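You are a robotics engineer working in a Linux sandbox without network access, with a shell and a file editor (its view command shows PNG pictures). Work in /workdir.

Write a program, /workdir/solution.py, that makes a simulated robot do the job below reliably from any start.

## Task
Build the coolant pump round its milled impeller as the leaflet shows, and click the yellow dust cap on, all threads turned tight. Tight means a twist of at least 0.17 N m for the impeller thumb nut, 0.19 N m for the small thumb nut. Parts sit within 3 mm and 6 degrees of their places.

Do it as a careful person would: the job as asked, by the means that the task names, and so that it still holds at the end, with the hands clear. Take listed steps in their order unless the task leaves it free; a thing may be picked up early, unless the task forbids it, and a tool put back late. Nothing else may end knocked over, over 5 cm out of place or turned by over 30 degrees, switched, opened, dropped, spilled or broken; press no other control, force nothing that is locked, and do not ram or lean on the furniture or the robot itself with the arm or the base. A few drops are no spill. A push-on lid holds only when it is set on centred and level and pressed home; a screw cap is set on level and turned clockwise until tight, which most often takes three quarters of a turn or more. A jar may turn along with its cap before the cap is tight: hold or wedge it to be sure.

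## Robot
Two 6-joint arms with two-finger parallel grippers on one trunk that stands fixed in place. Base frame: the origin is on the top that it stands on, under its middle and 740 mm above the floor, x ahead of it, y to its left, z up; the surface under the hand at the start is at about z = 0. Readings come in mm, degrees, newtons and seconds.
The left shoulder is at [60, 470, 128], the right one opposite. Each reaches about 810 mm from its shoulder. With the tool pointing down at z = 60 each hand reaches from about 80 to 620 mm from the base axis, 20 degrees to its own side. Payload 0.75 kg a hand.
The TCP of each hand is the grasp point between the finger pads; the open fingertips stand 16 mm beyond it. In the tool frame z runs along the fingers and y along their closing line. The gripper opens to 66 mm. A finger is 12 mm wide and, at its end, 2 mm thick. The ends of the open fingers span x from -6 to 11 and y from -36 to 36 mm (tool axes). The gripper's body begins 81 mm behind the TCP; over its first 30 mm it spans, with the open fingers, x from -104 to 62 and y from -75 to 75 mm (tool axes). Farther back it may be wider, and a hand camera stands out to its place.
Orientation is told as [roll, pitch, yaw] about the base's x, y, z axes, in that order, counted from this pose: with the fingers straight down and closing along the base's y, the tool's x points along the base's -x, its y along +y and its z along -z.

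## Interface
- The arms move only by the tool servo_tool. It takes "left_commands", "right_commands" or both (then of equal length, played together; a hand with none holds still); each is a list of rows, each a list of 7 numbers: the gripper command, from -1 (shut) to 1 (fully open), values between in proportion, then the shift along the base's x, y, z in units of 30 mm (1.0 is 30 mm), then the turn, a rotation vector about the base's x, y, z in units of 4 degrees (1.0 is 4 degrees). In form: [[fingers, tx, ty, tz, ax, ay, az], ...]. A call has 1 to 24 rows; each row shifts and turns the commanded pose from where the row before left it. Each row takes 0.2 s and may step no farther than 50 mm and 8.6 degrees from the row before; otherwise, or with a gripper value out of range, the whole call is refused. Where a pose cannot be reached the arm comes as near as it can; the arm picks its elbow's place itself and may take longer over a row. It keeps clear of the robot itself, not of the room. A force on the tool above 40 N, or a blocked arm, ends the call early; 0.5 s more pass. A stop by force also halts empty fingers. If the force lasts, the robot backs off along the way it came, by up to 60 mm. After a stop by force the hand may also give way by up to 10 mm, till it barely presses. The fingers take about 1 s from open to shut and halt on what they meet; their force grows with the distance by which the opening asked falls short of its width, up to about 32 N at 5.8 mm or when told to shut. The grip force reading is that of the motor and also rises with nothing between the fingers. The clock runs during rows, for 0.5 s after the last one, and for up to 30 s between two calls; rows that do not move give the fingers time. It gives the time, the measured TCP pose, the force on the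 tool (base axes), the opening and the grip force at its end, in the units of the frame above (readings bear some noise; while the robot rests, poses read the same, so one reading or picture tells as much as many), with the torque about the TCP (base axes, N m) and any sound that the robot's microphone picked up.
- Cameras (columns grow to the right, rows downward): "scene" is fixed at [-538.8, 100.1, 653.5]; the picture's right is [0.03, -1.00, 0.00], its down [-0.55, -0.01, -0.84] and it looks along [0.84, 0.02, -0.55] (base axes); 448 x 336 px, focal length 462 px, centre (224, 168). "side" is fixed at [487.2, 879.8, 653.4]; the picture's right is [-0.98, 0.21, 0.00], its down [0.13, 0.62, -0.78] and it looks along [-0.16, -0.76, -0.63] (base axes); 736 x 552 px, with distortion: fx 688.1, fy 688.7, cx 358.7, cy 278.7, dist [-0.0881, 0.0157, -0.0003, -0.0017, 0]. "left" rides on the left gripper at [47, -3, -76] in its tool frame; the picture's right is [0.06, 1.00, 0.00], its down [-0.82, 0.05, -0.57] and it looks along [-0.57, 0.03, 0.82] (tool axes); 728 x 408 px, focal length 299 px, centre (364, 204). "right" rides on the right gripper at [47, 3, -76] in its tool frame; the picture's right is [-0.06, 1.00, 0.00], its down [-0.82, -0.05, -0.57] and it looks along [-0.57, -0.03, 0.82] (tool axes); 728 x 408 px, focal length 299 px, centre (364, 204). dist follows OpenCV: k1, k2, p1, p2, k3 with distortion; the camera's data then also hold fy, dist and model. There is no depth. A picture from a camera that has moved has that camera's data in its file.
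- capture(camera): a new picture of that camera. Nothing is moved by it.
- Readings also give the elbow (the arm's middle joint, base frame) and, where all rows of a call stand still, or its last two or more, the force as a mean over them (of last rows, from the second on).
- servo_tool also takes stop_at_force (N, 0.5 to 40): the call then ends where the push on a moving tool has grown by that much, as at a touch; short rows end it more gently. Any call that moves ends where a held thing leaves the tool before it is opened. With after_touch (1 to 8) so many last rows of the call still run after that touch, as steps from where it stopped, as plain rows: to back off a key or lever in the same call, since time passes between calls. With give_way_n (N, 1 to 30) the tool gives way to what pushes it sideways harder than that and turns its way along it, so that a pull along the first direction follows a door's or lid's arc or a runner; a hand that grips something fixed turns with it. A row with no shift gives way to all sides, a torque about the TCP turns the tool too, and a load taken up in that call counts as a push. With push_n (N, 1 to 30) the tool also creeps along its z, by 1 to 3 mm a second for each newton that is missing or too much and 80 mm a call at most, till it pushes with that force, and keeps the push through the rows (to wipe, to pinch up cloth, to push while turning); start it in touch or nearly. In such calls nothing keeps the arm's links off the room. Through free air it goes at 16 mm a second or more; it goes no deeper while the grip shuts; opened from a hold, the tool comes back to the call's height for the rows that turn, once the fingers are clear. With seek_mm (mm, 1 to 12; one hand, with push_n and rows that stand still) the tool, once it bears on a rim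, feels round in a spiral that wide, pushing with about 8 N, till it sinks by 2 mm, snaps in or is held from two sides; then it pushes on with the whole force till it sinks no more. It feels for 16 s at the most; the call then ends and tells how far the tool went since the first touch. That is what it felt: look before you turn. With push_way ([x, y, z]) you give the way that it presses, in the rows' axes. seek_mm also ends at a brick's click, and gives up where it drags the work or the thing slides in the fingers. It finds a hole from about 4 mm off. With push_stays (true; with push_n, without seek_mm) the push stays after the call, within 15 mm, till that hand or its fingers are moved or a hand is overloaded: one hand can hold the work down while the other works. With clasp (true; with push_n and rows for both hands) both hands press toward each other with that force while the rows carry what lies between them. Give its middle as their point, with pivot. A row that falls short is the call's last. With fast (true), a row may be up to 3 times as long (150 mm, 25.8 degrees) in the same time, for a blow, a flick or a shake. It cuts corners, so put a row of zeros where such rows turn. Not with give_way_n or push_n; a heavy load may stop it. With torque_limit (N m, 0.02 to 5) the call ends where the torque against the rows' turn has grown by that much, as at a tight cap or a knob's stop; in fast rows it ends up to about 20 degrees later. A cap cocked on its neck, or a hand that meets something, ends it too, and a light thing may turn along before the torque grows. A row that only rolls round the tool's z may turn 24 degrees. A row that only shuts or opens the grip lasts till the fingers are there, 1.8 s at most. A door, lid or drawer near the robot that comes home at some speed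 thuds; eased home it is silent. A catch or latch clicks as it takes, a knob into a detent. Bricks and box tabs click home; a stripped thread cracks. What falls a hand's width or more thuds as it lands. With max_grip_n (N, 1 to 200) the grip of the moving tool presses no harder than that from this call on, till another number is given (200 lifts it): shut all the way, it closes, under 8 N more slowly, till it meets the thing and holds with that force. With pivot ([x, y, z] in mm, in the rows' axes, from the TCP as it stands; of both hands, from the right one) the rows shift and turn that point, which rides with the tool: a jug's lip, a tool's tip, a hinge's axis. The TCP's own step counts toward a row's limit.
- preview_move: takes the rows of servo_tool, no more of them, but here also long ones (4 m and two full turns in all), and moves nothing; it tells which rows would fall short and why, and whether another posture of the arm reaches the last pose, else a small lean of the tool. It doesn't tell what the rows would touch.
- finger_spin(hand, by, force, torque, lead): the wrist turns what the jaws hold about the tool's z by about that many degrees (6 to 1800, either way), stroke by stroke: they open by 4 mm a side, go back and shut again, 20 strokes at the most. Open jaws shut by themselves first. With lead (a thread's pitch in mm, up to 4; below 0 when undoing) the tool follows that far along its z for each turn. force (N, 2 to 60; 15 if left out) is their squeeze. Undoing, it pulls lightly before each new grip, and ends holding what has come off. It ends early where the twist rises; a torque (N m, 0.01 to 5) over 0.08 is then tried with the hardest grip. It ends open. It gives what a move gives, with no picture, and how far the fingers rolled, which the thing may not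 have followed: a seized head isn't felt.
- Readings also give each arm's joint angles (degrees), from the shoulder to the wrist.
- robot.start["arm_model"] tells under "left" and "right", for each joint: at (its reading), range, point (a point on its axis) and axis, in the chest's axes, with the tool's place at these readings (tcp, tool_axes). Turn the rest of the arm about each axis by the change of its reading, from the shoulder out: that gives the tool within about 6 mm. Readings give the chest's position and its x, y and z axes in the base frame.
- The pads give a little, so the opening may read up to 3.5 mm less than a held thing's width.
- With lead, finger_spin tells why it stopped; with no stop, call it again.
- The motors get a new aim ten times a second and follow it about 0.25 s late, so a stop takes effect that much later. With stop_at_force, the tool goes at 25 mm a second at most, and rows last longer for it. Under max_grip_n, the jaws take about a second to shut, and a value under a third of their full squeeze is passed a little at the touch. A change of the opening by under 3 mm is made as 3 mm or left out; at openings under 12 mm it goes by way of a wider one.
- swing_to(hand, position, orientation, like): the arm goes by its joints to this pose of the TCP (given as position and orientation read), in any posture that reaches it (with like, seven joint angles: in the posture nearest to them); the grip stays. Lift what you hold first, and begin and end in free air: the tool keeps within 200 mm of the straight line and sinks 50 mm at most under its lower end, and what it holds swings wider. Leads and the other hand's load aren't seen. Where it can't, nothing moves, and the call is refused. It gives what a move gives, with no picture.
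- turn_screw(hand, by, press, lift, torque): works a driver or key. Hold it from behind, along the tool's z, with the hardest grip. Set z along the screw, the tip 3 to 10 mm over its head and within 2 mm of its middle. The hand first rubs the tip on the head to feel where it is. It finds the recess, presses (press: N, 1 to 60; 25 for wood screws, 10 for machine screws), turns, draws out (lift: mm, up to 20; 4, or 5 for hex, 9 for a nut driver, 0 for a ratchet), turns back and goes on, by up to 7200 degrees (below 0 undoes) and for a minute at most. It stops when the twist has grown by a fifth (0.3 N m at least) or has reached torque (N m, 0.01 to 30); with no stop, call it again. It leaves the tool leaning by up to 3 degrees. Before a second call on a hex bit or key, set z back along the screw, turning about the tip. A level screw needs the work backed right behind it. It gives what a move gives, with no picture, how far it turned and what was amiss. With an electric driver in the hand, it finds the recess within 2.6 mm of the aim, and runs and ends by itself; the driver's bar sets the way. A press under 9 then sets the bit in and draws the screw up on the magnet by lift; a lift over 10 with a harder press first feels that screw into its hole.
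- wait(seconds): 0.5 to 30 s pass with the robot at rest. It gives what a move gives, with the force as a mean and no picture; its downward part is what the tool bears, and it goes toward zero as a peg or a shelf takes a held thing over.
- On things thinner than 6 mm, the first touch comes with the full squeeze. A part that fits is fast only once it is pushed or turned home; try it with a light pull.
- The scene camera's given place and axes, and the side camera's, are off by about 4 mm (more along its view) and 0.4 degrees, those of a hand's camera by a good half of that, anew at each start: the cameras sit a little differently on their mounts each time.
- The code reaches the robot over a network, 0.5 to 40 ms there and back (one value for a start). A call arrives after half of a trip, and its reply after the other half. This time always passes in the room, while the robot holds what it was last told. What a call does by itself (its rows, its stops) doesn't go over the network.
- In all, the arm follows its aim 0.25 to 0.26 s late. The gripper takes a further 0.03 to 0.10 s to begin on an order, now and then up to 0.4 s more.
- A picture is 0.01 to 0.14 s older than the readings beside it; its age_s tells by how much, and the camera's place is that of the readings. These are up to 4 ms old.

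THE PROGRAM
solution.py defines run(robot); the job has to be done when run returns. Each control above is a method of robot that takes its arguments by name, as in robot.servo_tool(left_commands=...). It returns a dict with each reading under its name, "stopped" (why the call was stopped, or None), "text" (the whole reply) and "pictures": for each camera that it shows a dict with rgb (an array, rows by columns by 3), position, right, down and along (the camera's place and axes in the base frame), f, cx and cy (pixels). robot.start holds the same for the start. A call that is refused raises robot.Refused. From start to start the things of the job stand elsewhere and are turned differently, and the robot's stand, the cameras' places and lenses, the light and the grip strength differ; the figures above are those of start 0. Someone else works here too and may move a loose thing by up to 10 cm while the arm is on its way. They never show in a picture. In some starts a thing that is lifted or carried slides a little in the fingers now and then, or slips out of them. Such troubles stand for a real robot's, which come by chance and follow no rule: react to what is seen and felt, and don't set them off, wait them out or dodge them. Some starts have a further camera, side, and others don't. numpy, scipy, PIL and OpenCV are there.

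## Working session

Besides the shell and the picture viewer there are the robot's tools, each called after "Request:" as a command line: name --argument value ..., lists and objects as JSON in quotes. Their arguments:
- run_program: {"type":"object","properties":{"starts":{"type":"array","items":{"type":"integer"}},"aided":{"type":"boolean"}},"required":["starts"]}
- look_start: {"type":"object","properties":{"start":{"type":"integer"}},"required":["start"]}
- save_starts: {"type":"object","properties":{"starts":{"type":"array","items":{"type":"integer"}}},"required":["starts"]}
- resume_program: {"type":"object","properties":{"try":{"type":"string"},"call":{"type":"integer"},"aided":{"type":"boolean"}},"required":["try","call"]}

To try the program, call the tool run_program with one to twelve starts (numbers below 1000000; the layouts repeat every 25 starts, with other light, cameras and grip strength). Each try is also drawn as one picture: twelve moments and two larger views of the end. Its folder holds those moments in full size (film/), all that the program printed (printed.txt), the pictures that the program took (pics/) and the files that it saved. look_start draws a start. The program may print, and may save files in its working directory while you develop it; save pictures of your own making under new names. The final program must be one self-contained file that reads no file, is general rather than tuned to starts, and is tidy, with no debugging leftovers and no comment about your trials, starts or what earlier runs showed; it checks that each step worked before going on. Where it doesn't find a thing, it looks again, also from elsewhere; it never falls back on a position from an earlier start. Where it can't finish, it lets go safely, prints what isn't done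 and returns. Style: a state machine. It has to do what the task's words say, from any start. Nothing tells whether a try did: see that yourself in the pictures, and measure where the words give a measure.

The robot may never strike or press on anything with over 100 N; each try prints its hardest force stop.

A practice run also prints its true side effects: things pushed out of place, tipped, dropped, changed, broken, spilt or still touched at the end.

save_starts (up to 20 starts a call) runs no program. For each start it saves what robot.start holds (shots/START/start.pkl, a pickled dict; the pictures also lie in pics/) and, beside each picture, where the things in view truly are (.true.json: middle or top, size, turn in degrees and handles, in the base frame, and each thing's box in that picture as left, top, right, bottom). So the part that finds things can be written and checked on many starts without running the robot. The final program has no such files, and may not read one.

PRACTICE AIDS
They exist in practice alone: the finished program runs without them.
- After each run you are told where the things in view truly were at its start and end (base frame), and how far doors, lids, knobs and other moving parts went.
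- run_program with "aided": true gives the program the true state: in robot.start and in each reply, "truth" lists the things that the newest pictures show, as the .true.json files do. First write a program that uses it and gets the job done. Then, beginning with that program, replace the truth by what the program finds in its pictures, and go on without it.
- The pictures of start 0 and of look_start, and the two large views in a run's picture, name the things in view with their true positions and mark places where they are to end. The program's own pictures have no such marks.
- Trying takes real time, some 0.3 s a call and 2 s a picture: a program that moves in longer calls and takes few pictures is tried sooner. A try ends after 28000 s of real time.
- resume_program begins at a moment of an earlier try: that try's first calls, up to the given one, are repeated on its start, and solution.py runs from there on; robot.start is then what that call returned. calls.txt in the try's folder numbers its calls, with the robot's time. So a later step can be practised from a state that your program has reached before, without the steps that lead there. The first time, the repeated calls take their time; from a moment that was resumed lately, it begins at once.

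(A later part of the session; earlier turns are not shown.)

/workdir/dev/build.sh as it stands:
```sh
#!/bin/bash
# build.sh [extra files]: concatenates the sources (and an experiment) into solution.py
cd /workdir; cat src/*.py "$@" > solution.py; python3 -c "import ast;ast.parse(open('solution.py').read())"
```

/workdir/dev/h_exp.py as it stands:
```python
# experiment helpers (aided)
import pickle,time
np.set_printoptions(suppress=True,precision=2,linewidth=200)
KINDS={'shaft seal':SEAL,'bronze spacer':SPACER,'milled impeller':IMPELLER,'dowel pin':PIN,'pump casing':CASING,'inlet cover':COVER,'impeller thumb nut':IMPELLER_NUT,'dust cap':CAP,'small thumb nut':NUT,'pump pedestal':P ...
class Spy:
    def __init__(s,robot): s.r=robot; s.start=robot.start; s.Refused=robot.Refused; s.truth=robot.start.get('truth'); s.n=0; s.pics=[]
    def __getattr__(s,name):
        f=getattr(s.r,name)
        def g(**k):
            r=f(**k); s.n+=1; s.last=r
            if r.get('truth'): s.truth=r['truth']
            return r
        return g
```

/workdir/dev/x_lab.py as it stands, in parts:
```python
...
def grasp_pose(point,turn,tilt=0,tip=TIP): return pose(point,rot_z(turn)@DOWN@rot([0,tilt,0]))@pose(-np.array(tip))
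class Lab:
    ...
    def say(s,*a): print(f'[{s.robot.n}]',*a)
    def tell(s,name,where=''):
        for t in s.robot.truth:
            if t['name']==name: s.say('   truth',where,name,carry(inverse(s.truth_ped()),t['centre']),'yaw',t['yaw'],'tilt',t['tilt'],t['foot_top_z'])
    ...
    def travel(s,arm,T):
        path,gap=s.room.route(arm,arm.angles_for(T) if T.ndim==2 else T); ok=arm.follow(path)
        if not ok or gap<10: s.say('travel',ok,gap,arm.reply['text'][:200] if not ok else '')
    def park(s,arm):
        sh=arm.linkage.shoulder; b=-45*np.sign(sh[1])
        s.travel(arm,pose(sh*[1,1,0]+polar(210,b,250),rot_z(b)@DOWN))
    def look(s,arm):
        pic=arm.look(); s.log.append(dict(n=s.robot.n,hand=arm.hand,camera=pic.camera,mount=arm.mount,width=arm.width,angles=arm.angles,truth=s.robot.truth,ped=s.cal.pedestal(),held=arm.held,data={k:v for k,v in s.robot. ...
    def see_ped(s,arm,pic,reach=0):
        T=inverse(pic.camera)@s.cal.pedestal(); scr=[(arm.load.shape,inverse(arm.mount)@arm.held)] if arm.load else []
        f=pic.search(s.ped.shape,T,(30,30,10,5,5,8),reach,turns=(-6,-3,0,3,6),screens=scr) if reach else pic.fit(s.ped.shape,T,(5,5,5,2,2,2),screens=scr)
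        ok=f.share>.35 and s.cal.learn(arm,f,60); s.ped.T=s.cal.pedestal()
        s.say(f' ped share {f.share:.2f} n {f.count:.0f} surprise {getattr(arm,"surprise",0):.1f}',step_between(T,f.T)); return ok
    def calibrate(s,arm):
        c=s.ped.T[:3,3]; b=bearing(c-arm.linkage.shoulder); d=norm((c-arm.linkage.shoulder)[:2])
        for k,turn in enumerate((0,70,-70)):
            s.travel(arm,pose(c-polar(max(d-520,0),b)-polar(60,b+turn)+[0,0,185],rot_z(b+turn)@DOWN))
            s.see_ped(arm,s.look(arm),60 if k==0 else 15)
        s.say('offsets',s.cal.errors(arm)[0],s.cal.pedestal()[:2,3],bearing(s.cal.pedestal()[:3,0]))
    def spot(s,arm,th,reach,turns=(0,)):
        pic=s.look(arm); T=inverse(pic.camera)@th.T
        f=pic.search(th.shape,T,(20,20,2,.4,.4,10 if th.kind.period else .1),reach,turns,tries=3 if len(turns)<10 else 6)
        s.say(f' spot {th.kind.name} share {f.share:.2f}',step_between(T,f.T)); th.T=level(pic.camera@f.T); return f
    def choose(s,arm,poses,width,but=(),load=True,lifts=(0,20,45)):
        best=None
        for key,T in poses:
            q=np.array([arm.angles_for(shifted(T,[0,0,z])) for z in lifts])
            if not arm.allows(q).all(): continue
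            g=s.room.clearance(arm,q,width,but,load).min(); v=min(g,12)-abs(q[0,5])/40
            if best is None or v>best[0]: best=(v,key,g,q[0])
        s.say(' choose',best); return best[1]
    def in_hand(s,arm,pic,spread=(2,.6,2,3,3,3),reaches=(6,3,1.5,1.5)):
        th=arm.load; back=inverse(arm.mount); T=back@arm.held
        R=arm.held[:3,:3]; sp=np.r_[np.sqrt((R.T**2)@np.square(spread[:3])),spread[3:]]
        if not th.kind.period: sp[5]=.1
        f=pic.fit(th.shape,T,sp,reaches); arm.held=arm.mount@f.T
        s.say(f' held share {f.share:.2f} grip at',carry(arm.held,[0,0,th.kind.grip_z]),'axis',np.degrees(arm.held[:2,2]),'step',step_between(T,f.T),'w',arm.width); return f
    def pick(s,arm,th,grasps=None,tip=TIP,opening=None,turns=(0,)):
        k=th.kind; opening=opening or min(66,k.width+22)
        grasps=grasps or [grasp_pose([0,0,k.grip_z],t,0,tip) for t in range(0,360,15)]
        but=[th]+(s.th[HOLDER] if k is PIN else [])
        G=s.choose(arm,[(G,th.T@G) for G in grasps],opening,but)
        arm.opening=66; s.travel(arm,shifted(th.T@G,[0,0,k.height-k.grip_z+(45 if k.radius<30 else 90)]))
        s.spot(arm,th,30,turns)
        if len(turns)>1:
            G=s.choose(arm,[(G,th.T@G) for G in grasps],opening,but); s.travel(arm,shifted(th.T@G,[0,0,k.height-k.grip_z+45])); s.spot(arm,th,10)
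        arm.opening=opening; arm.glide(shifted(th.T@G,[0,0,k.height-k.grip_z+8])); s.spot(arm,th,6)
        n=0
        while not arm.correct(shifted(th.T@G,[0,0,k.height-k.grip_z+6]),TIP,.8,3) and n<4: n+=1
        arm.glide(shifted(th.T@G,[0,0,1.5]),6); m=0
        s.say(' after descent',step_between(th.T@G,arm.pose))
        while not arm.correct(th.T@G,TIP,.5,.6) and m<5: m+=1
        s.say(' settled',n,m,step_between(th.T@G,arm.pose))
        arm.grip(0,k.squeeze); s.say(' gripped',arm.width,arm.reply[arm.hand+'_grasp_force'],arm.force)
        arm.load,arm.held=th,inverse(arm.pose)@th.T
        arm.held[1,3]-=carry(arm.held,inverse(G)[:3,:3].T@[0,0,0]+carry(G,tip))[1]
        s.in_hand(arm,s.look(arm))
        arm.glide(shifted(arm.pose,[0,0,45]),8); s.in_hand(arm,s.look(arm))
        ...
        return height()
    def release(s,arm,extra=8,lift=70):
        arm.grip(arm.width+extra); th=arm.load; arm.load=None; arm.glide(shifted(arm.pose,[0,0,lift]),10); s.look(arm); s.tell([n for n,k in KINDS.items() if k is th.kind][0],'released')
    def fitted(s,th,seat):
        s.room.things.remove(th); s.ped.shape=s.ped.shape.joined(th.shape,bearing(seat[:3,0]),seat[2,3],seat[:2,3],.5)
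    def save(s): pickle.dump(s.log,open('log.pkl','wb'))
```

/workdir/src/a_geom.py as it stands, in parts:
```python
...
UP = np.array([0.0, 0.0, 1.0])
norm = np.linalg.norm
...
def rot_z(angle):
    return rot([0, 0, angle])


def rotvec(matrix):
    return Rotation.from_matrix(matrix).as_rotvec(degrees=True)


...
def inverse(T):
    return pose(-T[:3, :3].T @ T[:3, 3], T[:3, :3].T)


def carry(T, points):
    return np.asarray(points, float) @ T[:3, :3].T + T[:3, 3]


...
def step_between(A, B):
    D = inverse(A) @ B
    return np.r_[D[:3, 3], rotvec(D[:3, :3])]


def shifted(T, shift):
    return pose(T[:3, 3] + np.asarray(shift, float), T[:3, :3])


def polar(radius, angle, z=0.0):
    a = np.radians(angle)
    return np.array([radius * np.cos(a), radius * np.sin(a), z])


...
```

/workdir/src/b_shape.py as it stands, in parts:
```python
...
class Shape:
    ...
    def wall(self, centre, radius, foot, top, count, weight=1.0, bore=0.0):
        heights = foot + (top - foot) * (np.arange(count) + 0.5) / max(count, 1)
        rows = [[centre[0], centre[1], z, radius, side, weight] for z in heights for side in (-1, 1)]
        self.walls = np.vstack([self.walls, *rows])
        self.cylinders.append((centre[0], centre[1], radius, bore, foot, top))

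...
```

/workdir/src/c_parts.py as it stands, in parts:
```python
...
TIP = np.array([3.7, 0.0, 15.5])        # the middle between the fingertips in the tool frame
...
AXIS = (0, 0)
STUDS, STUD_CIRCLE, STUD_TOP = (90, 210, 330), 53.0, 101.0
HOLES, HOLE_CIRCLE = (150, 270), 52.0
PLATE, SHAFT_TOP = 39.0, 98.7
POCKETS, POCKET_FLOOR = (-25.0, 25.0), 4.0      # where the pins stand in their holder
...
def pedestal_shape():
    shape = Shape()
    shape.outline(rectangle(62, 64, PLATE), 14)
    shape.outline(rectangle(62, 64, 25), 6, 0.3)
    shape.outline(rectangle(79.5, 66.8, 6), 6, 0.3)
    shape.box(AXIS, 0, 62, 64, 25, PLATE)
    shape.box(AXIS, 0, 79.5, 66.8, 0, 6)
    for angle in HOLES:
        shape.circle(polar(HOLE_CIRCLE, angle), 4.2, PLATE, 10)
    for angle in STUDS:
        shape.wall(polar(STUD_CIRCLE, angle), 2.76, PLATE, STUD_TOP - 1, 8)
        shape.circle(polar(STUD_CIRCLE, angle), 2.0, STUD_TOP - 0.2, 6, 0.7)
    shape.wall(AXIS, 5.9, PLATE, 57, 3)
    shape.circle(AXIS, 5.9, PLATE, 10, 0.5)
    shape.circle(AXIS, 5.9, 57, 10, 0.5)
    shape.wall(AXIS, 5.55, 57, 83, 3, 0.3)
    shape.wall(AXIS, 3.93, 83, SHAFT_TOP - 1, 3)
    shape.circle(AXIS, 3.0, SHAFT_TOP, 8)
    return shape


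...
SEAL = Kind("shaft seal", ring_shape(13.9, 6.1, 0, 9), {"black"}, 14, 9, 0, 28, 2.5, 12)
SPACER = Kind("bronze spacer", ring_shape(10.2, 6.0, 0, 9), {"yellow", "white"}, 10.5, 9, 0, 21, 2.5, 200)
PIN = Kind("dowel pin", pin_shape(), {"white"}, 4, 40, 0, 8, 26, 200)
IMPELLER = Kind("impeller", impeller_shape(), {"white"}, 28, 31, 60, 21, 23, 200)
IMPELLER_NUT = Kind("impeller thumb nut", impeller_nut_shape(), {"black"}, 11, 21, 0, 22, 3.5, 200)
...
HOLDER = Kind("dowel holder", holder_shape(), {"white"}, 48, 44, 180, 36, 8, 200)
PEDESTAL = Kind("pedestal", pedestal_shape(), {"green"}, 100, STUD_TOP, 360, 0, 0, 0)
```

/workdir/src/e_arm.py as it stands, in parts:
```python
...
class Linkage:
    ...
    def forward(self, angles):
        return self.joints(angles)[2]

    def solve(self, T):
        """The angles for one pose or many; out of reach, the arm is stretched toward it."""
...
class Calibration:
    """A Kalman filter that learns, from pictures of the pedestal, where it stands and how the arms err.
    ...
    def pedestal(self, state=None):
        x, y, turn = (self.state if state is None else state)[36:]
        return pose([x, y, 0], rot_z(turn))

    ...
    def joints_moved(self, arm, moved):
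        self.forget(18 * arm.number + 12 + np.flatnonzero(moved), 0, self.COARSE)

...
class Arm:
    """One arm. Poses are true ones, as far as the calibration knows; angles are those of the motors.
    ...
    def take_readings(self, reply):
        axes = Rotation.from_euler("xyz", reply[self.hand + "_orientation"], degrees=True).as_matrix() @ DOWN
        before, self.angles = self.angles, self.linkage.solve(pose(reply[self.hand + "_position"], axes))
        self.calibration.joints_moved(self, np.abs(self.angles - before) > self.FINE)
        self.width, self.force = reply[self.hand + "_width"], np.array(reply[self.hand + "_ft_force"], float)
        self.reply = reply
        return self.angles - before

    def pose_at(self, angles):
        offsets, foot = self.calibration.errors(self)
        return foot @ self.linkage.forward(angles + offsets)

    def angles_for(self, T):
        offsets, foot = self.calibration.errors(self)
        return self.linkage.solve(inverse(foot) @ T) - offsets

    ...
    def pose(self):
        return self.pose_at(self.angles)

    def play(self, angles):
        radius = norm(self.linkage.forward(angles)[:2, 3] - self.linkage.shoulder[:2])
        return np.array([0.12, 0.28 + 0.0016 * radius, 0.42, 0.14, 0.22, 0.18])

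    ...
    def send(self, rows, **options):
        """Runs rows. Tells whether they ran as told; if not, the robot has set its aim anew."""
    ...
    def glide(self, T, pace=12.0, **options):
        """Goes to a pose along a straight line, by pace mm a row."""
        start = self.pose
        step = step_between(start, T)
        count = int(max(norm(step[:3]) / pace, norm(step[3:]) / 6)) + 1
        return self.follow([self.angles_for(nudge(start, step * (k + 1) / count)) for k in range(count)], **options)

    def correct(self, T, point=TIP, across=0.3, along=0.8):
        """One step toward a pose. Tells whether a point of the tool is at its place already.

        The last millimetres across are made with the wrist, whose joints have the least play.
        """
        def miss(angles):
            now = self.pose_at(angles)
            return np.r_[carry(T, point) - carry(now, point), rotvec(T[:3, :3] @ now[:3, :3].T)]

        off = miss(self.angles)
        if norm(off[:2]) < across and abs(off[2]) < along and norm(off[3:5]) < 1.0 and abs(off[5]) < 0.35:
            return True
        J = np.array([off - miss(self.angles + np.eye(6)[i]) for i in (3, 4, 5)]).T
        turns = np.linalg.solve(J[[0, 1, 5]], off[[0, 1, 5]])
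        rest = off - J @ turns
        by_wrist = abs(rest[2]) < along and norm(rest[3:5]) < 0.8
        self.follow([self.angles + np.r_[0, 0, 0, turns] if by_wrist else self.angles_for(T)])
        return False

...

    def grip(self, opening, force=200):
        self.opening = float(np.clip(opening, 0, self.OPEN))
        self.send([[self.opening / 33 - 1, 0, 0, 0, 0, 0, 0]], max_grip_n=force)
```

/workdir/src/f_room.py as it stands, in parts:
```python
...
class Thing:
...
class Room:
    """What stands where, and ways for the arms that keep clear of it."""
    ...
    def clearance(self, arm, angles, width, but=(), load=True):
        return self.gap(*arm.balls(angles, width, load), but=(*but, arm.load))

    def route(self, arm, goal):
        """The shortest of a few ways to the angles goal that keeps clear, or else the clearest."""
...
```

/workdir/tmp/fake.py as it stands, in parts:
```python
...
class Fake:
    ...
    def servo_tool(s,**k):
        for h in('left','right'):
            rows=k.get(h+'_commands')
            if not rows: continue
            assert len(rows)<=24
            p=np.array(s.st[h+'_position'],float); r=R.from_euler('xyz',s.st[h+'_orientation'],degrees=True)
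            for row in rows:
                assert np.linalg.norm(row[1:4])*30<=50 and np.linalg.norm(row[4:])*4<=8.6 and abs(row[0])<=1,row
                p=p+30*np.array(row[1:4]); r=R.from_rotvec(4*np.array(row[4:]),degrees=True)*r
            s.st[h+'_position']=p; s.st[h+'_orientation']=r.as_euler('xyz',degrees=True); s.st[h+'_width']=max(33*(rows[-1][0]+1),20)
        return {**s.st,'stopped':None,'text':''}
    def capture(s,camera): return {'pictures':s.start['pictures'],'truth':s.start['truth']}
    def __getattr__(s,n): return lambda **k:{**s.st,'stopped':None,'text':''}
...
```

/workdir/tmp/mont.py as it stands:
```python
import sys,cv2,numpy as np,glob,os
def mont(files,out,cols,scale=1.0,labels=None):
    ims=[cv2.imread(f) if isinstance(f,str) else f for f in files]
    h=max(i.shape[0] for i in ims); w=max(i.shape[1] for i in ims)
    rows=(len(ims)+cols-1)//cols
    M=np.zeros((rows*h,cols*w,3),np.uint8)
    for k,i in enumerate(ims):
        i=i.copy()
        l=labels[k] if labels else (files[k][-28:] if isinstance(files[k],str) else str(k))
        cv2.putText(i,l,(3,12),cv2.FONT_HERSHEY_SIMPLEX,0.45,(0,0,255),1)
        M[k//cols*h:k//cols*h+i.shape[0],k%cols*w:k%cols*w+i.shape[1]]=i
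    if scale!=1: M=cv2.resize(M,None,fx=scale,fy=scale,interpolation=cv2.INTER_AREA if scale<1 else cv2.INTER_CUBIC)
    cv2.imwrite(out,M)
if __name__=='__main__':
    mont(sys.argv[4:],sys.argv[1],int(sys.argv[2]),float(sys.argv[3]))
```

View /workdir/tmp/v1.png

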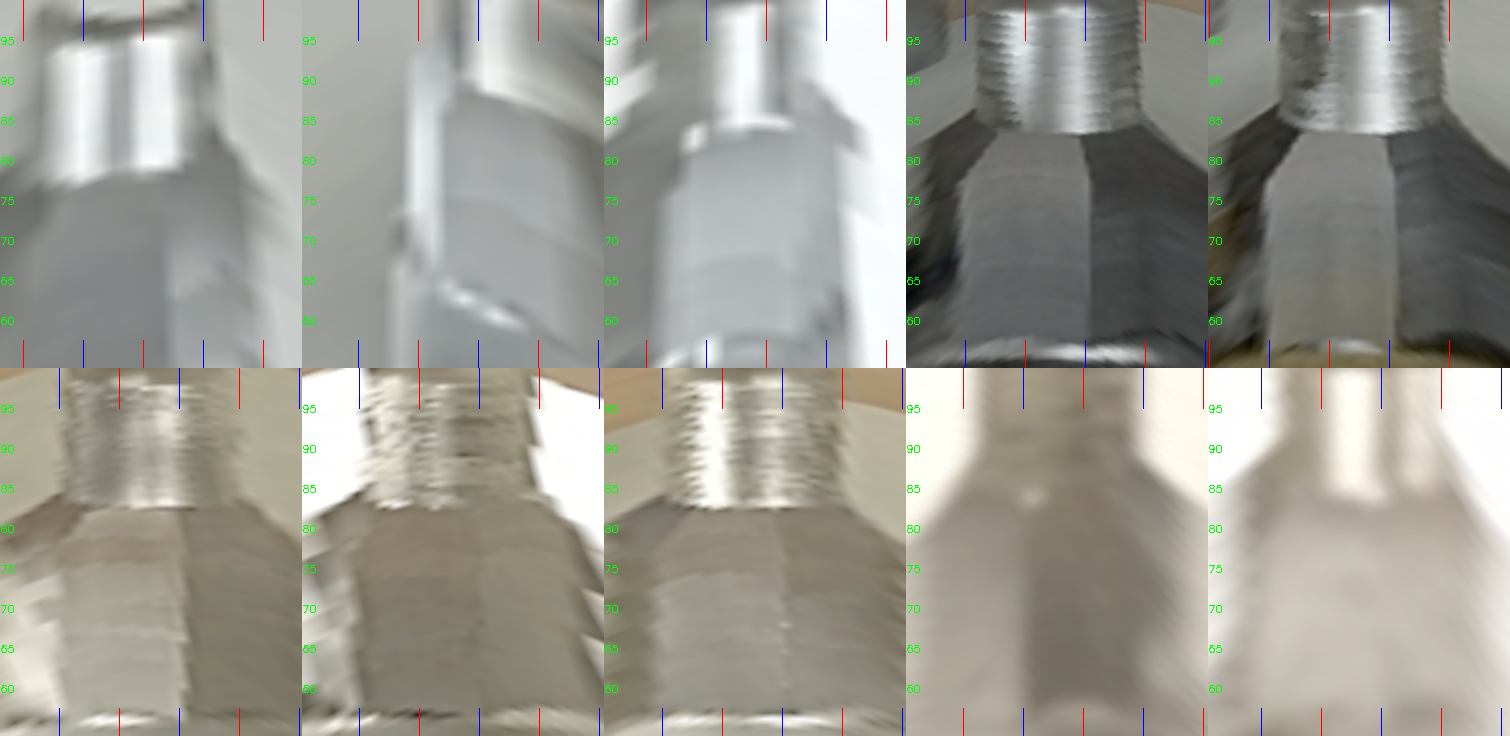

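```bash
cd /workdir && python3 - <<'E'
s=open('src/e_arm.py').read()
i=s.index('    def correct(self'); j=s.index('    def grip(self')
s=s[:i]+'''    def creep(self, step, pace=4.0, **options):
        """Shifts the tool without turning it. Only the waist's play is made up for, so that this
        is exact as long as the tool goes on sinking."""
        now = self.linkage.forward(self.angles)[:3, 3]
        step = self.linkage.forward(self.angles_for(shifted(self.pose, step)))[:3, 3] - now
        swing = np.cross(UP, now - self.linkage.shoulder) * np.pi / 180
        turn, start, slack = step @ swing / (swing @ swing), self.angles, self.slack.copy()
        if abs(turn) > self.FINE[0]:
            slack[0] = np.sign(turn)
            step = step + swing * (slack[0] - self.slack[0]) * self.play(start)[0]
        elif abs(turn) * norm(swing) < 0.1 * norm(step):
            step = step - turn * swing * (turn * slack[0] < 0)
        aim = self.linkage.solve(shifted(self.linkage.forward(start + self.lead), step))
        count = min(int(norm(step) / pace) + 1, 24)
        if not self.send([[self.opening / 33 - 1, *(step / count / 30).tolist(), 0, 0, 0]] * count, **options):
            return False
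        self.calibration.joints_moved(self, np.ones(6, bool))
        if abs(turn) > self.FINE[0] and abs(self.angles[0] - start[0]) < self.FINE[0]:
            slack[0] *= 0.6
        self.lead, self.slack = aim - self.angles, slack
        return True

    def miss(self, T, point):
        """The way from a point of the tool to where it is at pose T."""
        return carry(T, point) - carry(self.pose, point)

'''+s[j:]
s=s.replace("PLATE, SHAFT_TOP = 39.0","PLATE, SHAFT_TOP = 39.0")
open('src/e_arm.py','w').write(s)

s=open('dev/x_lab.py').read()
i=s.index('    def pick(s'); j=s.index('    def release(s')
s=s[:i]+'''    def sink(s,arm,T,point,least=1.):
        m=arm.miss(T,point); m[2]=min(m[2],-least); arm.creep(m)
    def pick(s,arm,th,grasps=None,tip=TIP,opening=None,turns=(0,),keep=lambda G:True):
        k=th.kind; opening=opening or min(66,k.width+22)
        grasps=grasps or [grasp_pose([0,0,k.grip_z],t,0,tip) for t in range(0,360,15)]
        but=[th]+(s.th[HOLDER] if k is PIN else [])
        G=s.choose(arm,[(G,th.T@G) for G in grasps if keep(G)],opening,but); deep=k.height-k.grip_z
        arm.opening=66; s.travel(arm,shifted(th.T@G,[0,0,deep+(50 if k.radius<30 else 90)]))
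        s.spot(arm,th,30,turns)
        if len(turns)>1:
            G=s.choose(arm,[(G,th.T@G) for G in grasps if keep(G)],opening,but); s.travel(arm,shifted(th.T@G,[0,0,deep+50])); s.spot(arm,th,10)
        arm.opening=opening; arm.glide(shifted(th.T@G,[0,0,deep+22]))
        s.sink(arm,shifted(th.T@G,[0,0,deep+10]),tip); s.spot(arm,th,6)
        for h in (deep+3,deep/2+1,2.5,0.3): s.sink(arm,shifted(th.T@G,[0,0,h]),tip,.3); s.say('  sink',h,step_between(shifted(th.T@G,[0,0,h]),arm.pose))
        arm.grip(0,k.squeeze); s.say(' gripped',arm.width,arm.reply[arm.hand+'_grasp_force'],arm.force)
        arm.load,arm.held=th,inverse(arm.pose)@th.T
        arm.held[1,3]-=carry(arm.held,carry(G,tip))[1]
        s.in_hand(arm,s.look(arm))
        arm.glide(shifted(arm.pose,[0,0,45]),8); s.in_hand(arm,s.look(arm),(2,.6,2,5,5,3),(10,6,3,1.5,1.5)); s.tell([n for n,q in KINDS.items() if q is k][0],'lifted')
    def align(s,arm,seat,turns,entry,opening=None):
        """seat: pose of the part in the pedestal frame; entry: height of its foot above the seat where it meets"""
        k=arm.load.kind
        seat=s.choose(arm,[(seat@pose(axes=rot_z(t)),s.ped.T@seat@pose(axes=rot_z(t))@inverse(arm.held)) for t in turns],opening or arm.width+8,load=False)
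        goal=lambda h: s.cal.pedestal()@pose([0,0,h])@seat@inverse(arm.held)
        top=max(entry+40,STUD_TOP+20-seat[2,3])
        s.travel(arm,goal(top)); pic=s.look(arm); s.in_hand(arm,pic,(1,.5,1,2,2,2)); s.see_ped(arm,pic,15)
        def off(h): s.say(' off',h,-arm.miss(goal(entry+h),arm.held[:3,3])@rot_z(arm.angles[0]),rotvec((arm.pose@inverse(goal(0)))[:3,:3]))
        for attempt in range(3):
            arm.glide(goal(entry+28)); off(28); arm.glide(goal(entry+20)); off(20)
            for h in (14,9,5,2):
                s.sink(arm,goal(entry+h),arm.held[:3,3])
                if h<10: s.see_ped(arm,s.look(arm))
                off(h)
            if norm(arm.miss(goal(entry),arm.held[:3,3])[:2])<.9: break
            arm.glide(goal(entry+38))
        return goal,seat
    def lower(s,arm,goal,entry,end,step=8,stuck_max=2):
        stuck=0; height=lambda: -arm.miss(goal(0),arm.held[:3,3])[2]
        while height()>end+.4:
            h0=height(); d=3 if h0>entry-4 or h0<6 else min(step,h0-3); m=arm.miss(goal(0),arm.held[:3,3])*(1 if h0>entry else 0); m[2]=-d; ok=arm.creep(m)
            s.say('  lower',d,-arm.miss(goal(0),arm.held[:3,3])@rot_z(arm.angles[0]),arm.force,arm.width,'' if ok else arm.reply['stopped'])
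            if h0-height()<.35*d:
                stuck+=1
                if stuck>=stuck_max: break
            else: stuck=0
        return height()
'''+s[j:]
s=s.replace("s.say(' choose',best); return","s.say(' choose gap',round(best[2],1),best[3]); return")
s=s.replace("""        s.say(f' ped share""","""        if reach or not ok or arm.surprise>8: s.say(f' ped share""")
open('dev/x_lab.py','w').write(s)
s=open('src/c_parts.py').read()
s=s.replace("shape.wall(AXIS, 5.55, 57, 83, 3, 0.3)","shape.wall(AXIS, 5.55, 57, 78, 3, 0.3)").replace("shape.wall(AXIS, 3.93, 83, SHAFT_TOP - 1, 3)","shape.wall(AXIS, 3.93, 78, SHAFT_TOP - 1, 3)")
open('src/c_parts.py','w').write(s)
E
cat > dev/x_one.py <<'E'
def run(robot):
    L=Lab(robot); left,right=L.arms['left'],L.arms['right']
    name=lambda k:[n for n,q in KINDS.items() if q is k][0]
    def put(arm,th,seat,turns,entry,end=-6,**o):
        goal,seat=L.align(arm,seat,turns,entry)
        L.lower(arm,goal,entry,end,**o); L.look(arm); L.tell(name(th.kind)); return seat
    try:
        L.park(right); L.calibrate(left)
        for kind,z in ((SEAL,40),(SPACER,49)):
            th=L.th[kind][0]; L.pick(left,th); seat=put(left,th,pose([0,0,z]),range(0,360,10),SHAFT_TOP-z,step=20); L.release(left); L.fitted(th,seat)
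        L.park(left); L.calibrate(right)
        for th,a in zip(L.th[PIN],HOLES):
            L.pick(right,th); seat=put(right,th,pose(polar(HOLE_CIRCLE,a,26)),range(0,360,10),14,-8); L.release(right); L.fitted(th,seat)
        L.park(right)
        th=L.th[IMPELLER][0]; L.pick(left,th,turns=range(0,60,5)); seat=put(left,th,pose([0,0,58]),range(30,390,60),SHAFT_TOP-58,step=5); L.release(left); L.fitted(th,seat)
        L.park(left)
        th=L.th[IMPELLER_NUT][0]; L.pick(right,th,tip=TIP*[0,1,1]); seat=put(right,th,pose([0,0,89]),range(0,360,10),SHAFT_TOP-89,stuck_max=1)
        for k in range(3):
            r=L.robot.finger_spin(hand='right',by=1800,force=15,torque=.25,lead=1.25); right.take_readings(r); L.say(r['text'][:900]); L.look(right); L.tell(name(th.kind))
            if r['stopped']: break
    finally: L.save()
E
python3 - <<'E'
s=open('/workdir/tmp/fake.py').read()
s=s.replace("'stopped':None,'text':''}\nimport os","'stopped':None,'text':''}\nimport os")
open('/workdir/tmp/fake.py','w').write(s)
E
dev/build.sh dev/h_exp.py dev/x_lab.py dev/x_one.py && python3 tmp/fake.py 14 | tail -3
```

```text
[429]    truth  impeller thumb nut [  2.12 181.73  11.  ] yaw -36.0 tilt 0 [0.0, 21.0]
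[430] 
[431]    truth  impeller thumb nut [  2.12 181.73  11.  ] yaw -36.0 tilt 0 [0.0, 21.0]
```

Request:
run_program --starts '[14]' --aided true

```text
start 14: the program ran to its end; ended at 267 s after 260 calls; force stops 8, the hardest at 57 N; side effects: pm base was pushed out of place; picture: runs/010_start14/film.png
truly, at the start (base frame, mm): shaft seal middle [84.0, 21.0, 5.0], turned 111.0 degrees; bronze spacer middle [107.0, 183.0, 5.0], turned 159.0 degrees; milled impeller middle [330.0, 192.0, 16.0], turned 78.0 degrees; dowel pin middle [7.0, -196.0, 24.0], turned -100.0 degrees; dowel pin middle [-2.0, -245.0, 24.0], turned -100.0 degrees; pump casing middle [436.0, 81.0, 20.0], turned -7.0 degrees; inlet cover middle [181.0, -279.0, 19.0], turned 166.0 degrees; impeller thumb nut middle [332.0, -151.0, 11.0], turned -36.0 degrees; dust cap middle [59.0, -332.0, 7.0], turned 148.0 degrees; small thumb nut middle [236.0, 247.0, 8.0], turned 94.0 degrees; small thumb nut middle [-89.0, -153.0, 8.0], turned -49.0 degrees; small thumb nut middle [-106.0, -360.0, 8.0], turned 151.0 degrees; pump pedestal middle [205.0, -21.0, 51.0], turned -135.0 degrees; leaflet middle [573.0, -198.0, 133.0], turned -135.0 degrees; dowel holder middle [2.0, -220.0, 10.0], turned -100.0 degrees
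truly, at the end (base frame, mm): shaft seal middle [162.0, 127.0, 45.0], turned 26.0 degrees; bronze spacer middle [96.0, 188.0, 5.0], turned 158.0 degrees; milled impeller middle [400.0, 186.0, 16.0], turned 78.0 degrees; dowel pin middle [15.0, -192.0, 24.0], turned -100.0 degrees; dowel pin middle [171.0, 13.0, 20.0], turned -146.0 degrees; pump casing middle [436.0, 81.0, 20.0], turned -7.0 degrees; inlet cover middle [181.0, -279.0, 19.0], turned 166.0 degrees; impeller thumb nut middle [201.0, -51.0, 11.0], turned 137.0 degrees; dust cap middle [59.0, -332.0, 7.0], turned 148.0 degrees; small thumb nut middle [236.0, 247.0, 8.0], turned 94.0 degrees; small thumb nut middle [-89.0, -153.0, 8.0], turned -49.0 degrees; small thumb nut middle [-106.0, -360.0, 8.0], turned 151.0 degrees; pump pedestal middle [162.0, 127.0, 51.0], turned -104.0 degrees; dowel holder middle [11.0, -216.0, 10.0], turned -101.0 degrees; leaflet middle [573.0, -198.0, 133.0], turned -135.0 degrees
 [-0.41 -0.07 13.86] axis [0.51 0.79] step [ 0.11  0.1   0.54  0.61 -0.59  0.  ] w 20.9
[240]  held share 0.58 grip at [-0.5  -0.19 13.95] axis [0.62 1.18] step [ 0.14  0.1  -0.09  0.11 -0.39  0.  ] w 20.9
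[240]    truth lifted impeller thumb nut [228.62 232.2   53.  ] yaw -36.0 tilt 0 [42.0, 64.0]
[240]  choose gap 4.5 [71.16 25.33 77.7   1.17 77.67 -3.84]
[242]  held share 0.56 grip at [-0.44 -0.12 13.88] axis [0.47 0.97] step [-0.07 -0.06  0.08 -0.15  0.21 -0.  ] w 20.9
[242]  ped share 0.09 n 152 surprise 0.0 [ 2.78 10.23 -2.13  0.67  0.98  3.07]
[243]  off 28 [ 0.13 -0.51  0.62] [-0.05 -0.06  0.25]
[244]  off 20 [-1.29 -0.27 -2.68] [-0.27 -0.1  -0.35]
[245]  off 14 [-0.66 -0.17  1.82] [-0.17 -0.13 -0.35]
[247]  ped share 0.07 n 118 surprise 0.0 [ 1.3   0.25 -0.4   0.11 -0.92 -0.05]
[247]  off 9 [1.23 0.13 0.92] [ 0.12 -0.21 -0.35]
[249]  ped share 0.08 n 107 surprise 0.0 [ 0.72  0.52  0.04  0.29 -0.53  0.48]
[249]  off 5 [ 0.28  0.35 -0.08] [ 0.02 -0.18 -0.35]
[251]  ped share 0.07 n 104 surprise 0.0 [ 1.22  0.14 -0.01  0.22 -0.67  0.24]
[251]  off 2 [-0.25  0.06 -0.68] [ 0.02 -0.18 -0.25]
[252]   lower 3 [-0.16 -0.13  8.92] [-0.1  2.8  4.1] 20.9 
[253]   lower 3 [-0.19 -0.13  6.32] [-0.2  3.2  4.8] 20.9 
[254]   lower 3 [-0.16 -0.23  2.72] [1.4 2.4 5.3] 20.9 
[255]   lower 3 [ 0.03 -0.16 -0.48] [0.9 3.3 6.7] 20.9 
[256]   lower 3 [-0.28 -0.16 -3.78] [0.  1.9 4.4] 20.9 
[257]   lower 3 [-0.28 -0.48 -6.68] [0.2 2.1 5.1] 20.9 
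[258]    truth  impeller thumb nut [134.17  81.89  91.  ] yaw -15.0 tilt 1 [80.0, 101.0]
[259] time: 266.6
left_position: [201.5, 328.4, 252.6]
left_orientation: [0.6, 0.0, -48.9]
left_ft_force: [0.6, -1.7, 0.9]
left_mean force: [-1.48, 0.84, -2.44]
left_wrist_torque: [-0.02, -0.07, -0.03]
left_width: 8.1
left_grasp_force: 0.0
left_joint angles: [45.6, -29.9, 0.0, 113.3, -0.6, 96.6, -3.4]
left_elbow: [-8.9, 539.8, 418.2]
right_position: [209.5, -23.1, 94.0]
right_orientation: [-1.2, 0.0, -63.5]
right_ft_force: [-0.7, -0.8, -0.5]
right_mean force: [0.24, -0.76, -0.71]
right_wrist_torque: [0.23, -0.01, 0.01]
right_width: 0.0
right_grasp_force: 16.6
right_joint angles: [71.1, 25.8, 0.0, 79.2, 0.9, 75.7, 134.3]
right_elbow: [120.1, -296.0, 371.9]
chest position: [0.0, -0.2, 128.1]
chest axes: [[1.0, 0.0, 0.0], [0.0, 1.0, 0.0], [0.0, 0.0, 1.0]]
stops so far: 8, the hardest at 57 N
fingers rolled: 150.0
strokes: 2
stopped: the grip shut on nothing
[260]    truth  impeller thumb nut [163.28  80.9   11.  ] yaw 137.0 tilt 149 [-6.0, 27.0]
```

```bash
cd /workdir && cut -c1-190 runs/010_start14/printed.txt | sed 's/  */ /g' | head -75
```

```text
mount True
mount True
[3] ped share 0.81 n 168 surprise 0.6 [-4.04 -3.24 0.82 -0.46 1.03 -4.46]
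[5] ped share 0.81 n 164 surprise 2.9 [ 0.05 4.01 -0.27 -0.35 -0.02 0.03]
[8] ped share 0.84 n 166 surprise 5.2 [ 0.26 1.41 0.19 0.14 -0.31 0.11]
[8] offsets [ 0.2 0.15 -0.01 -0.61 -1.02 -3.82] [209.58 -22. ] -135.301372374826
[8] choose gap 9.9 [ -86.83 26.46 93.69 0.62 60.69 -133.81]
[11] spot shaft seal share 0.73 [-2.16 -2.7 -0.29 0.01 0.01 0. ]
[14] spot shaft seal share 0.72 [ 0.22 -0.47 0.19 0.04 -0.06 -0. ]
[15] sink 9.5 [ 0.78 0.35 -1.05 -0.01 -0.19 -0.16]
[16] sink 4.25 [ 0.05 -0.51 0.3 -0.01 -0.19 -0.26]
[17] sink 2.5 [-0.86 0.75 1.06 -0.1 -0.3 -0.27]
[18] sink 0.3 [-0.49 1.23 1.47 -0.18 -0.51 -0.17]
[19] gripped 27.3 10.6 [ 0. -5. 6.5]
[20] held share 0.71 grip at [ 3.14 0.05 13.5 ] axis [-3.23 -0.25] step [ 0. 0.09 -0.37 2.53 1.53 0. ] w 27.3
[22] held share 0.71 grip at [ 3.25 0.06 13.32] axis [ 0.14 -0.52] step [ 0.03 -0.02 0.18 -2.77 -1.93 -0. ] w 27.3
[22] truth lifted shaft seal [ 56.57 -115.97 51. ] yaw 111.0 tilt 0 [47.0, 56.0]
[22] choose gap 0.9 [-73.06 36.65 68.01 0.05 76.3 -3.72]
[24] held share 0.63 grip at [ 3.21 0.05 13.64] axis [ 0.31 -0.4 ] step [ 0.01 -0.05 -0.32 -0.21 0.02 -0. ] w 27.3
[24] ped share 0.82 n 94 surprise 1.4 [-0.6 -0.06 -0.3 -0.01 0.15 -0.01]
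[25] off 28 [-0.13 0.54 -0.09] [ 0.32 -0.12 -0.21]
[26] off 20 [ 0. -0.57 -1.68] [ 0.09 -0.09 -0.29]
[27] off 14 [ 0.29 -0.21 2.12] [-0.19 -0.2 -0.28]
[29] off 9 [-0.56 0.18 -0.64] [-0.08 -0.02 -0.24]
[31] off 5 [-0.55 0.21 0.56] [-0.24 -0.07 -0.2 ]
[33] off 2 [0.28 0.37 2.37] [-0.44 -0.11 -0.19]
[34] lower 3 [ 1.24 -0.15 61.84] [ 5.7 -16.6 3.8] 27.3 
[35] lower 3 [-1.03 -0.33 55.93] [ 6.6 -19. 3.4] 27.3 
[36] lower 3 [-0.82 -0.09 54.64] [ 5.8 -18.1 2.7] 27.3 
[37] lower 20 [-1.49 -0.45 38.24] [ 7.4 -20. 4.6] 27.3 
[38] lower 20 [-0.56 -0.22 26.85] [ 3.1 -10.8 5.1] 27.3 
[39] lower 20 [-0.02 -0.37 10.65] [ 1.1 -4.3 5.4] 27.3 
[40] lower 7.65422118976003 [-0.2 -0.08 4.16] [ 1.1 -5.6 5.6] 27.3 
[41] lower 3 [-0.42 -0.21 1.26] [ 3.6 -8.5 7.1] 27.3 
[42] lower 3 [-0.33 -0.23 -0.74] [ 2.3 -5.2 11.6] 27.3 
[43] lower 3 [-0.33 -0.23 -0.74] [ 1.7 -7.1 15.8] 27.3 
[44] lower 3 [-0.3 -0.23 -0.74] [ 2.4 -6.7 19.3] 27.3 
[45] truth shaft seal [-0. 0. 45.] yaw -5.0 tilt 1 [40.0, 50.0]
[48] truth released shaft seal [-0. 0. 45.] yaw -5.0 tilt 0 [40.0, 49.0]
[48] choose gap 93.0 [-80.87 3.07 130.19 0.72 47.65 4.14]
[50] spot bronze spacer share 0.93 [ 7.59 -2.45 -0.57 0.01 -0.01 -0. ]
[53] spot bronze spacer share 0.76 [1.53 0.14 1.19 0.03 0.05 0. ]
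[54] sink 9.5 [ -6.43 3.48 -27.01 -3.43 -10.31 4.62]
[55] sink 4.25 [ -6.77 3.33 -32.34 -3.71 -12.05 4.49]
[56] sink 2.5 [ -6.84 3.33 -34.17 -3.79 -13.53 3.79]
[57] sink 0.3 [ -7.31 3.27 -36.54 -3.79 -14.91 3.2 ]
[58] gripped 0.0 17.7 [-0.2 2.6 0.6]
[59] held share 0.15 grip at [24.43 -0.26 47.31] axis [-14.08 3.99] step [ 0.2 0.32 1.01 0.56 0.56 -0. ] w 0.0
[61] held share 0.19 grip at [24.45 -0.4 48.58] axis [-15.44 3.11] step [-0.1 0.21 -1.24 -1.63 0.13 0. ] w 0.0
[61] truth lifted bronze spacer [-43.22 -78.8 5. ] yaw 158.0 tilt 0 [0.0, 9.0]
[61] choose gap 0.1 [-75.44 25.13 79.57 6.56 61.19 -5.73]
[63] held share 0.03 grip at [24.51 -0.26 48.55] axis [-15.37 3.26] step [-0.09 -0.11 0.02 0.13 -0.1 -0. ] w 0.0
[63] ped share 0.05 n 32 surprise 1.0 [ 4.08 -12.73 0.85 -0.66 0.18 1.14]
[64] off 28 [1.16 0.02 1.48] [0.1 0.17 0.26]
[65] off 20 [-0.03 -0.21 0.16] [-0.04 -0.07 -0.06]
[66] off 14 [-1.09 -0.12 1.45] [-0.11 -0.19 -0.13]
[68] ped share 0.03 n 84 surprise 1.0 [-0.55 -0.11 -0.8 -0.01 0.43 0.5 ]
[68] off 9 [-0.37 -0.39 1.41] [-0.4 -0.28 -0.31]
[70] ped share 0.03 n 80 surprise 1.0 [-0.57 0.07 0.83 0.41 0.12 0.22]
[70] off 5 [0.16 0.97 2.68] [-0.59 -0.34 -0.2 ]
[72] ped share 0.03 n 90 surprise 1.0 [ 0.18 0.17 0.15 -0.01 -0.01 0.36]
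[72] off 2 [0.6 0.37 1.36] [-0.78 -0.4 -0.09]
[73] lower 3 [-0.11 -0.79 49.46] [ 3.7 -14.7 4.4] 0.0 
[74] lower 3 [-0.22 -1.18 46.66] [ 3.1 -13.6 3.8] 0.0 
[75] lower 3 [ 0.53 -1. 45.83] [ 3.4 -12.6 4.4] 0.0 
[76] lower 3 [ 0.16 -0.8 42.93] [ 3.2 -12.6 4.8] 0.0 
[77] lower 20 [-0.51 -1.09 28.18] [ 1.9 -8. 3.8] 0.0 
[78] lower 20 [ 1.13 -1.28 14.4 ] [ 1.8 -2.7 6.3] 0.0 
[79] lower 11.396017030811578 [-0.62 -1.05 2.8 ] [ 1.5 -4. 5.3] 0.0 
[80] lower 3 [-0.58 -1.3 -0.49] [ 0.8 -3.9 5.5] 0.0 
[81] lower 3 [-0.05 -1.22 -3.2 ] [ 1.6 -3.3 6. ] 0.0 
[82] lower 3 [ 0.23 -1.26 -6.81] [ 0.9 -3.7 5.8] 0.0 
[83] truth bronze spacer [-43.22 -78.8 5. ] yaw 158.0 tilt 0 [0.0, 9.0]
[86] truth released bronze spacer [-43.22 -78.8 5. ] yaw 158.0 tilt 0 [0.0, 9.0]
[89] ped share 0.16 n 173 surprise 0.0 [-37.06 -55.28 0.35 2.5 -1.9 -4.32]
```

View /workdir/runs/010_start14/film.png

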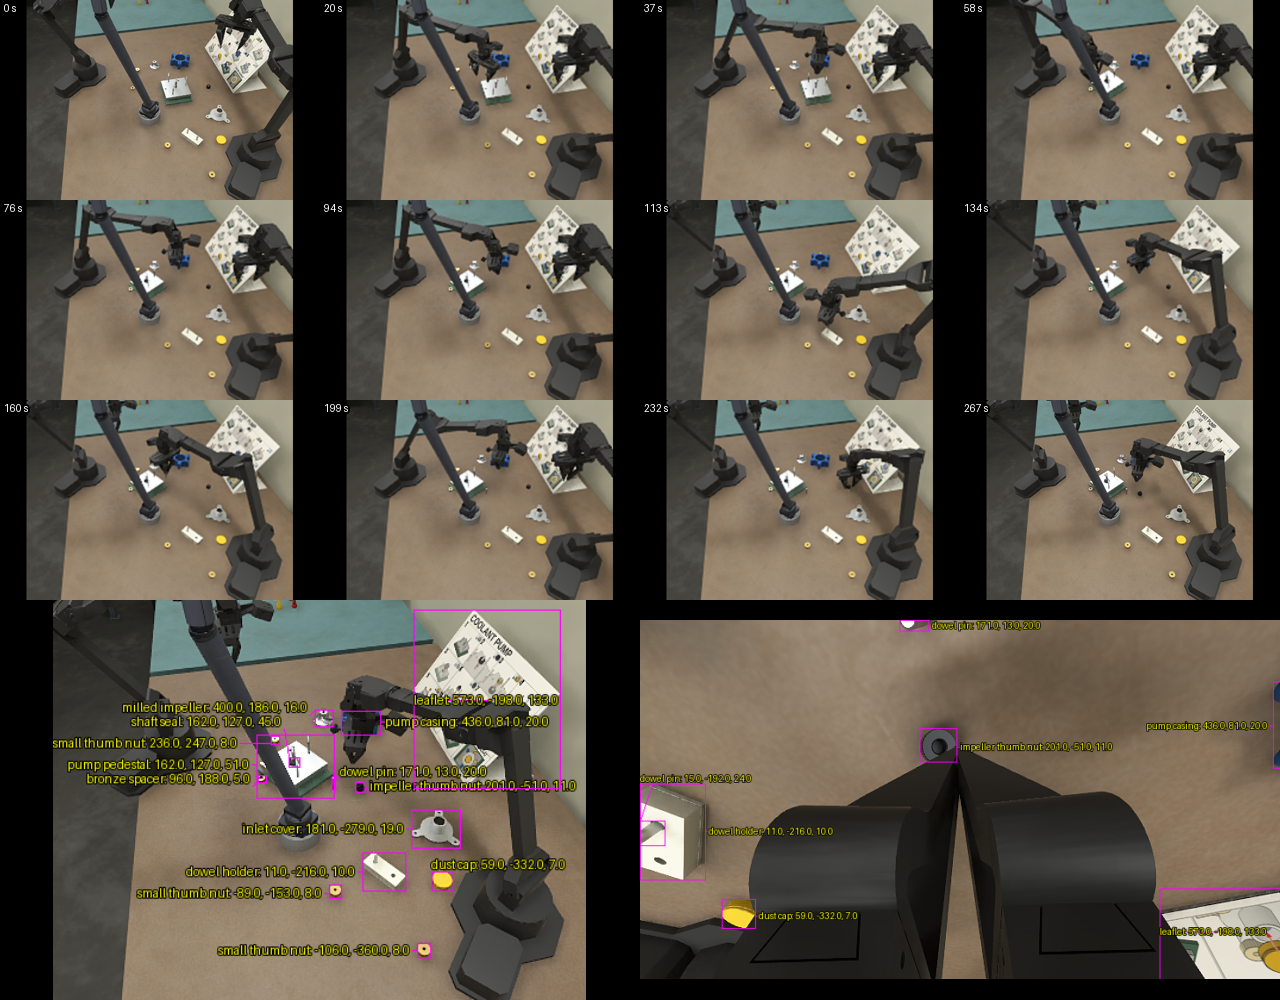

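```bash
cd /workdir && sed -n 44,56p runs/010_start14/calls.txt; cat > tmp/r1.py <<'E'
import sys; sys.path.insert(0,'/workdir/dev')
from lib import *
log=pickle.load(open('runs/010_start14/log.pkl','rb'))
st=pickle.load(open('shots/14/start.pkl','rb'))
class R: start=st
cal=Calibration(); arm=Arm(R,'left',cal); room=Room([arm])
e=[e for e in log if e['n']==48][0]; g=[e for e in log if e['n']==50][0]
print([ (t['name'],t['centre']) for t in g['truth'] if t['name'] in('pump pedestal','bronze spacer')])
ped=Thing(PEDESTAL,e['ped']); room.things.append(ped)
arm.angles=e['angles']; arm.width=e['width']; print(arm.pose[:3,3],arm.width)
path,gap=room.route(arm,g['angles']); print(gap)
for q in path: print(arm.pose_at(q)[:3,3],room.clearance(arm,[q],arm.width),room.clearance(arm,[q],66))
E
python3 tmp/r1.py
```

```text
44 53.0 s servo_tool
45 53.0 s capture
46 54.0 s servo_tool
47 56.1 s servo_tool
48 56.1 s capture
49 58.3 s servo_tool
50 58.3 s capture
51 59.3 s servo_tool
52 63.7 s servo_tool
53 63.8 s capture
54 65.5 s servo_tool
55 67.1 s servo_tool
56 68.7 s servo_tool
[('bronze spacer', [97.0, 188.0, 5.0]), ('pump pedestal', [162.0, 126.0, 51.0])]
[208.8 -20.1  97.7] 35.4
14.640027920575289
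[200.24  -9.01 103.12] [14.64] [6.65]
[180.95  19.96 112.25] [17.11] [3.06]
[163.49  51.2  116.55] [39.44] [31.21]
[147.88  83.7  116.68] [68.63] [61.98]
[134.04 116.82 113.2 ] [93.79] [87.29]
[121.84 150.12 106.54] [100.] [100.]
[117.2 164.  102.9] [100.] [100.]
```

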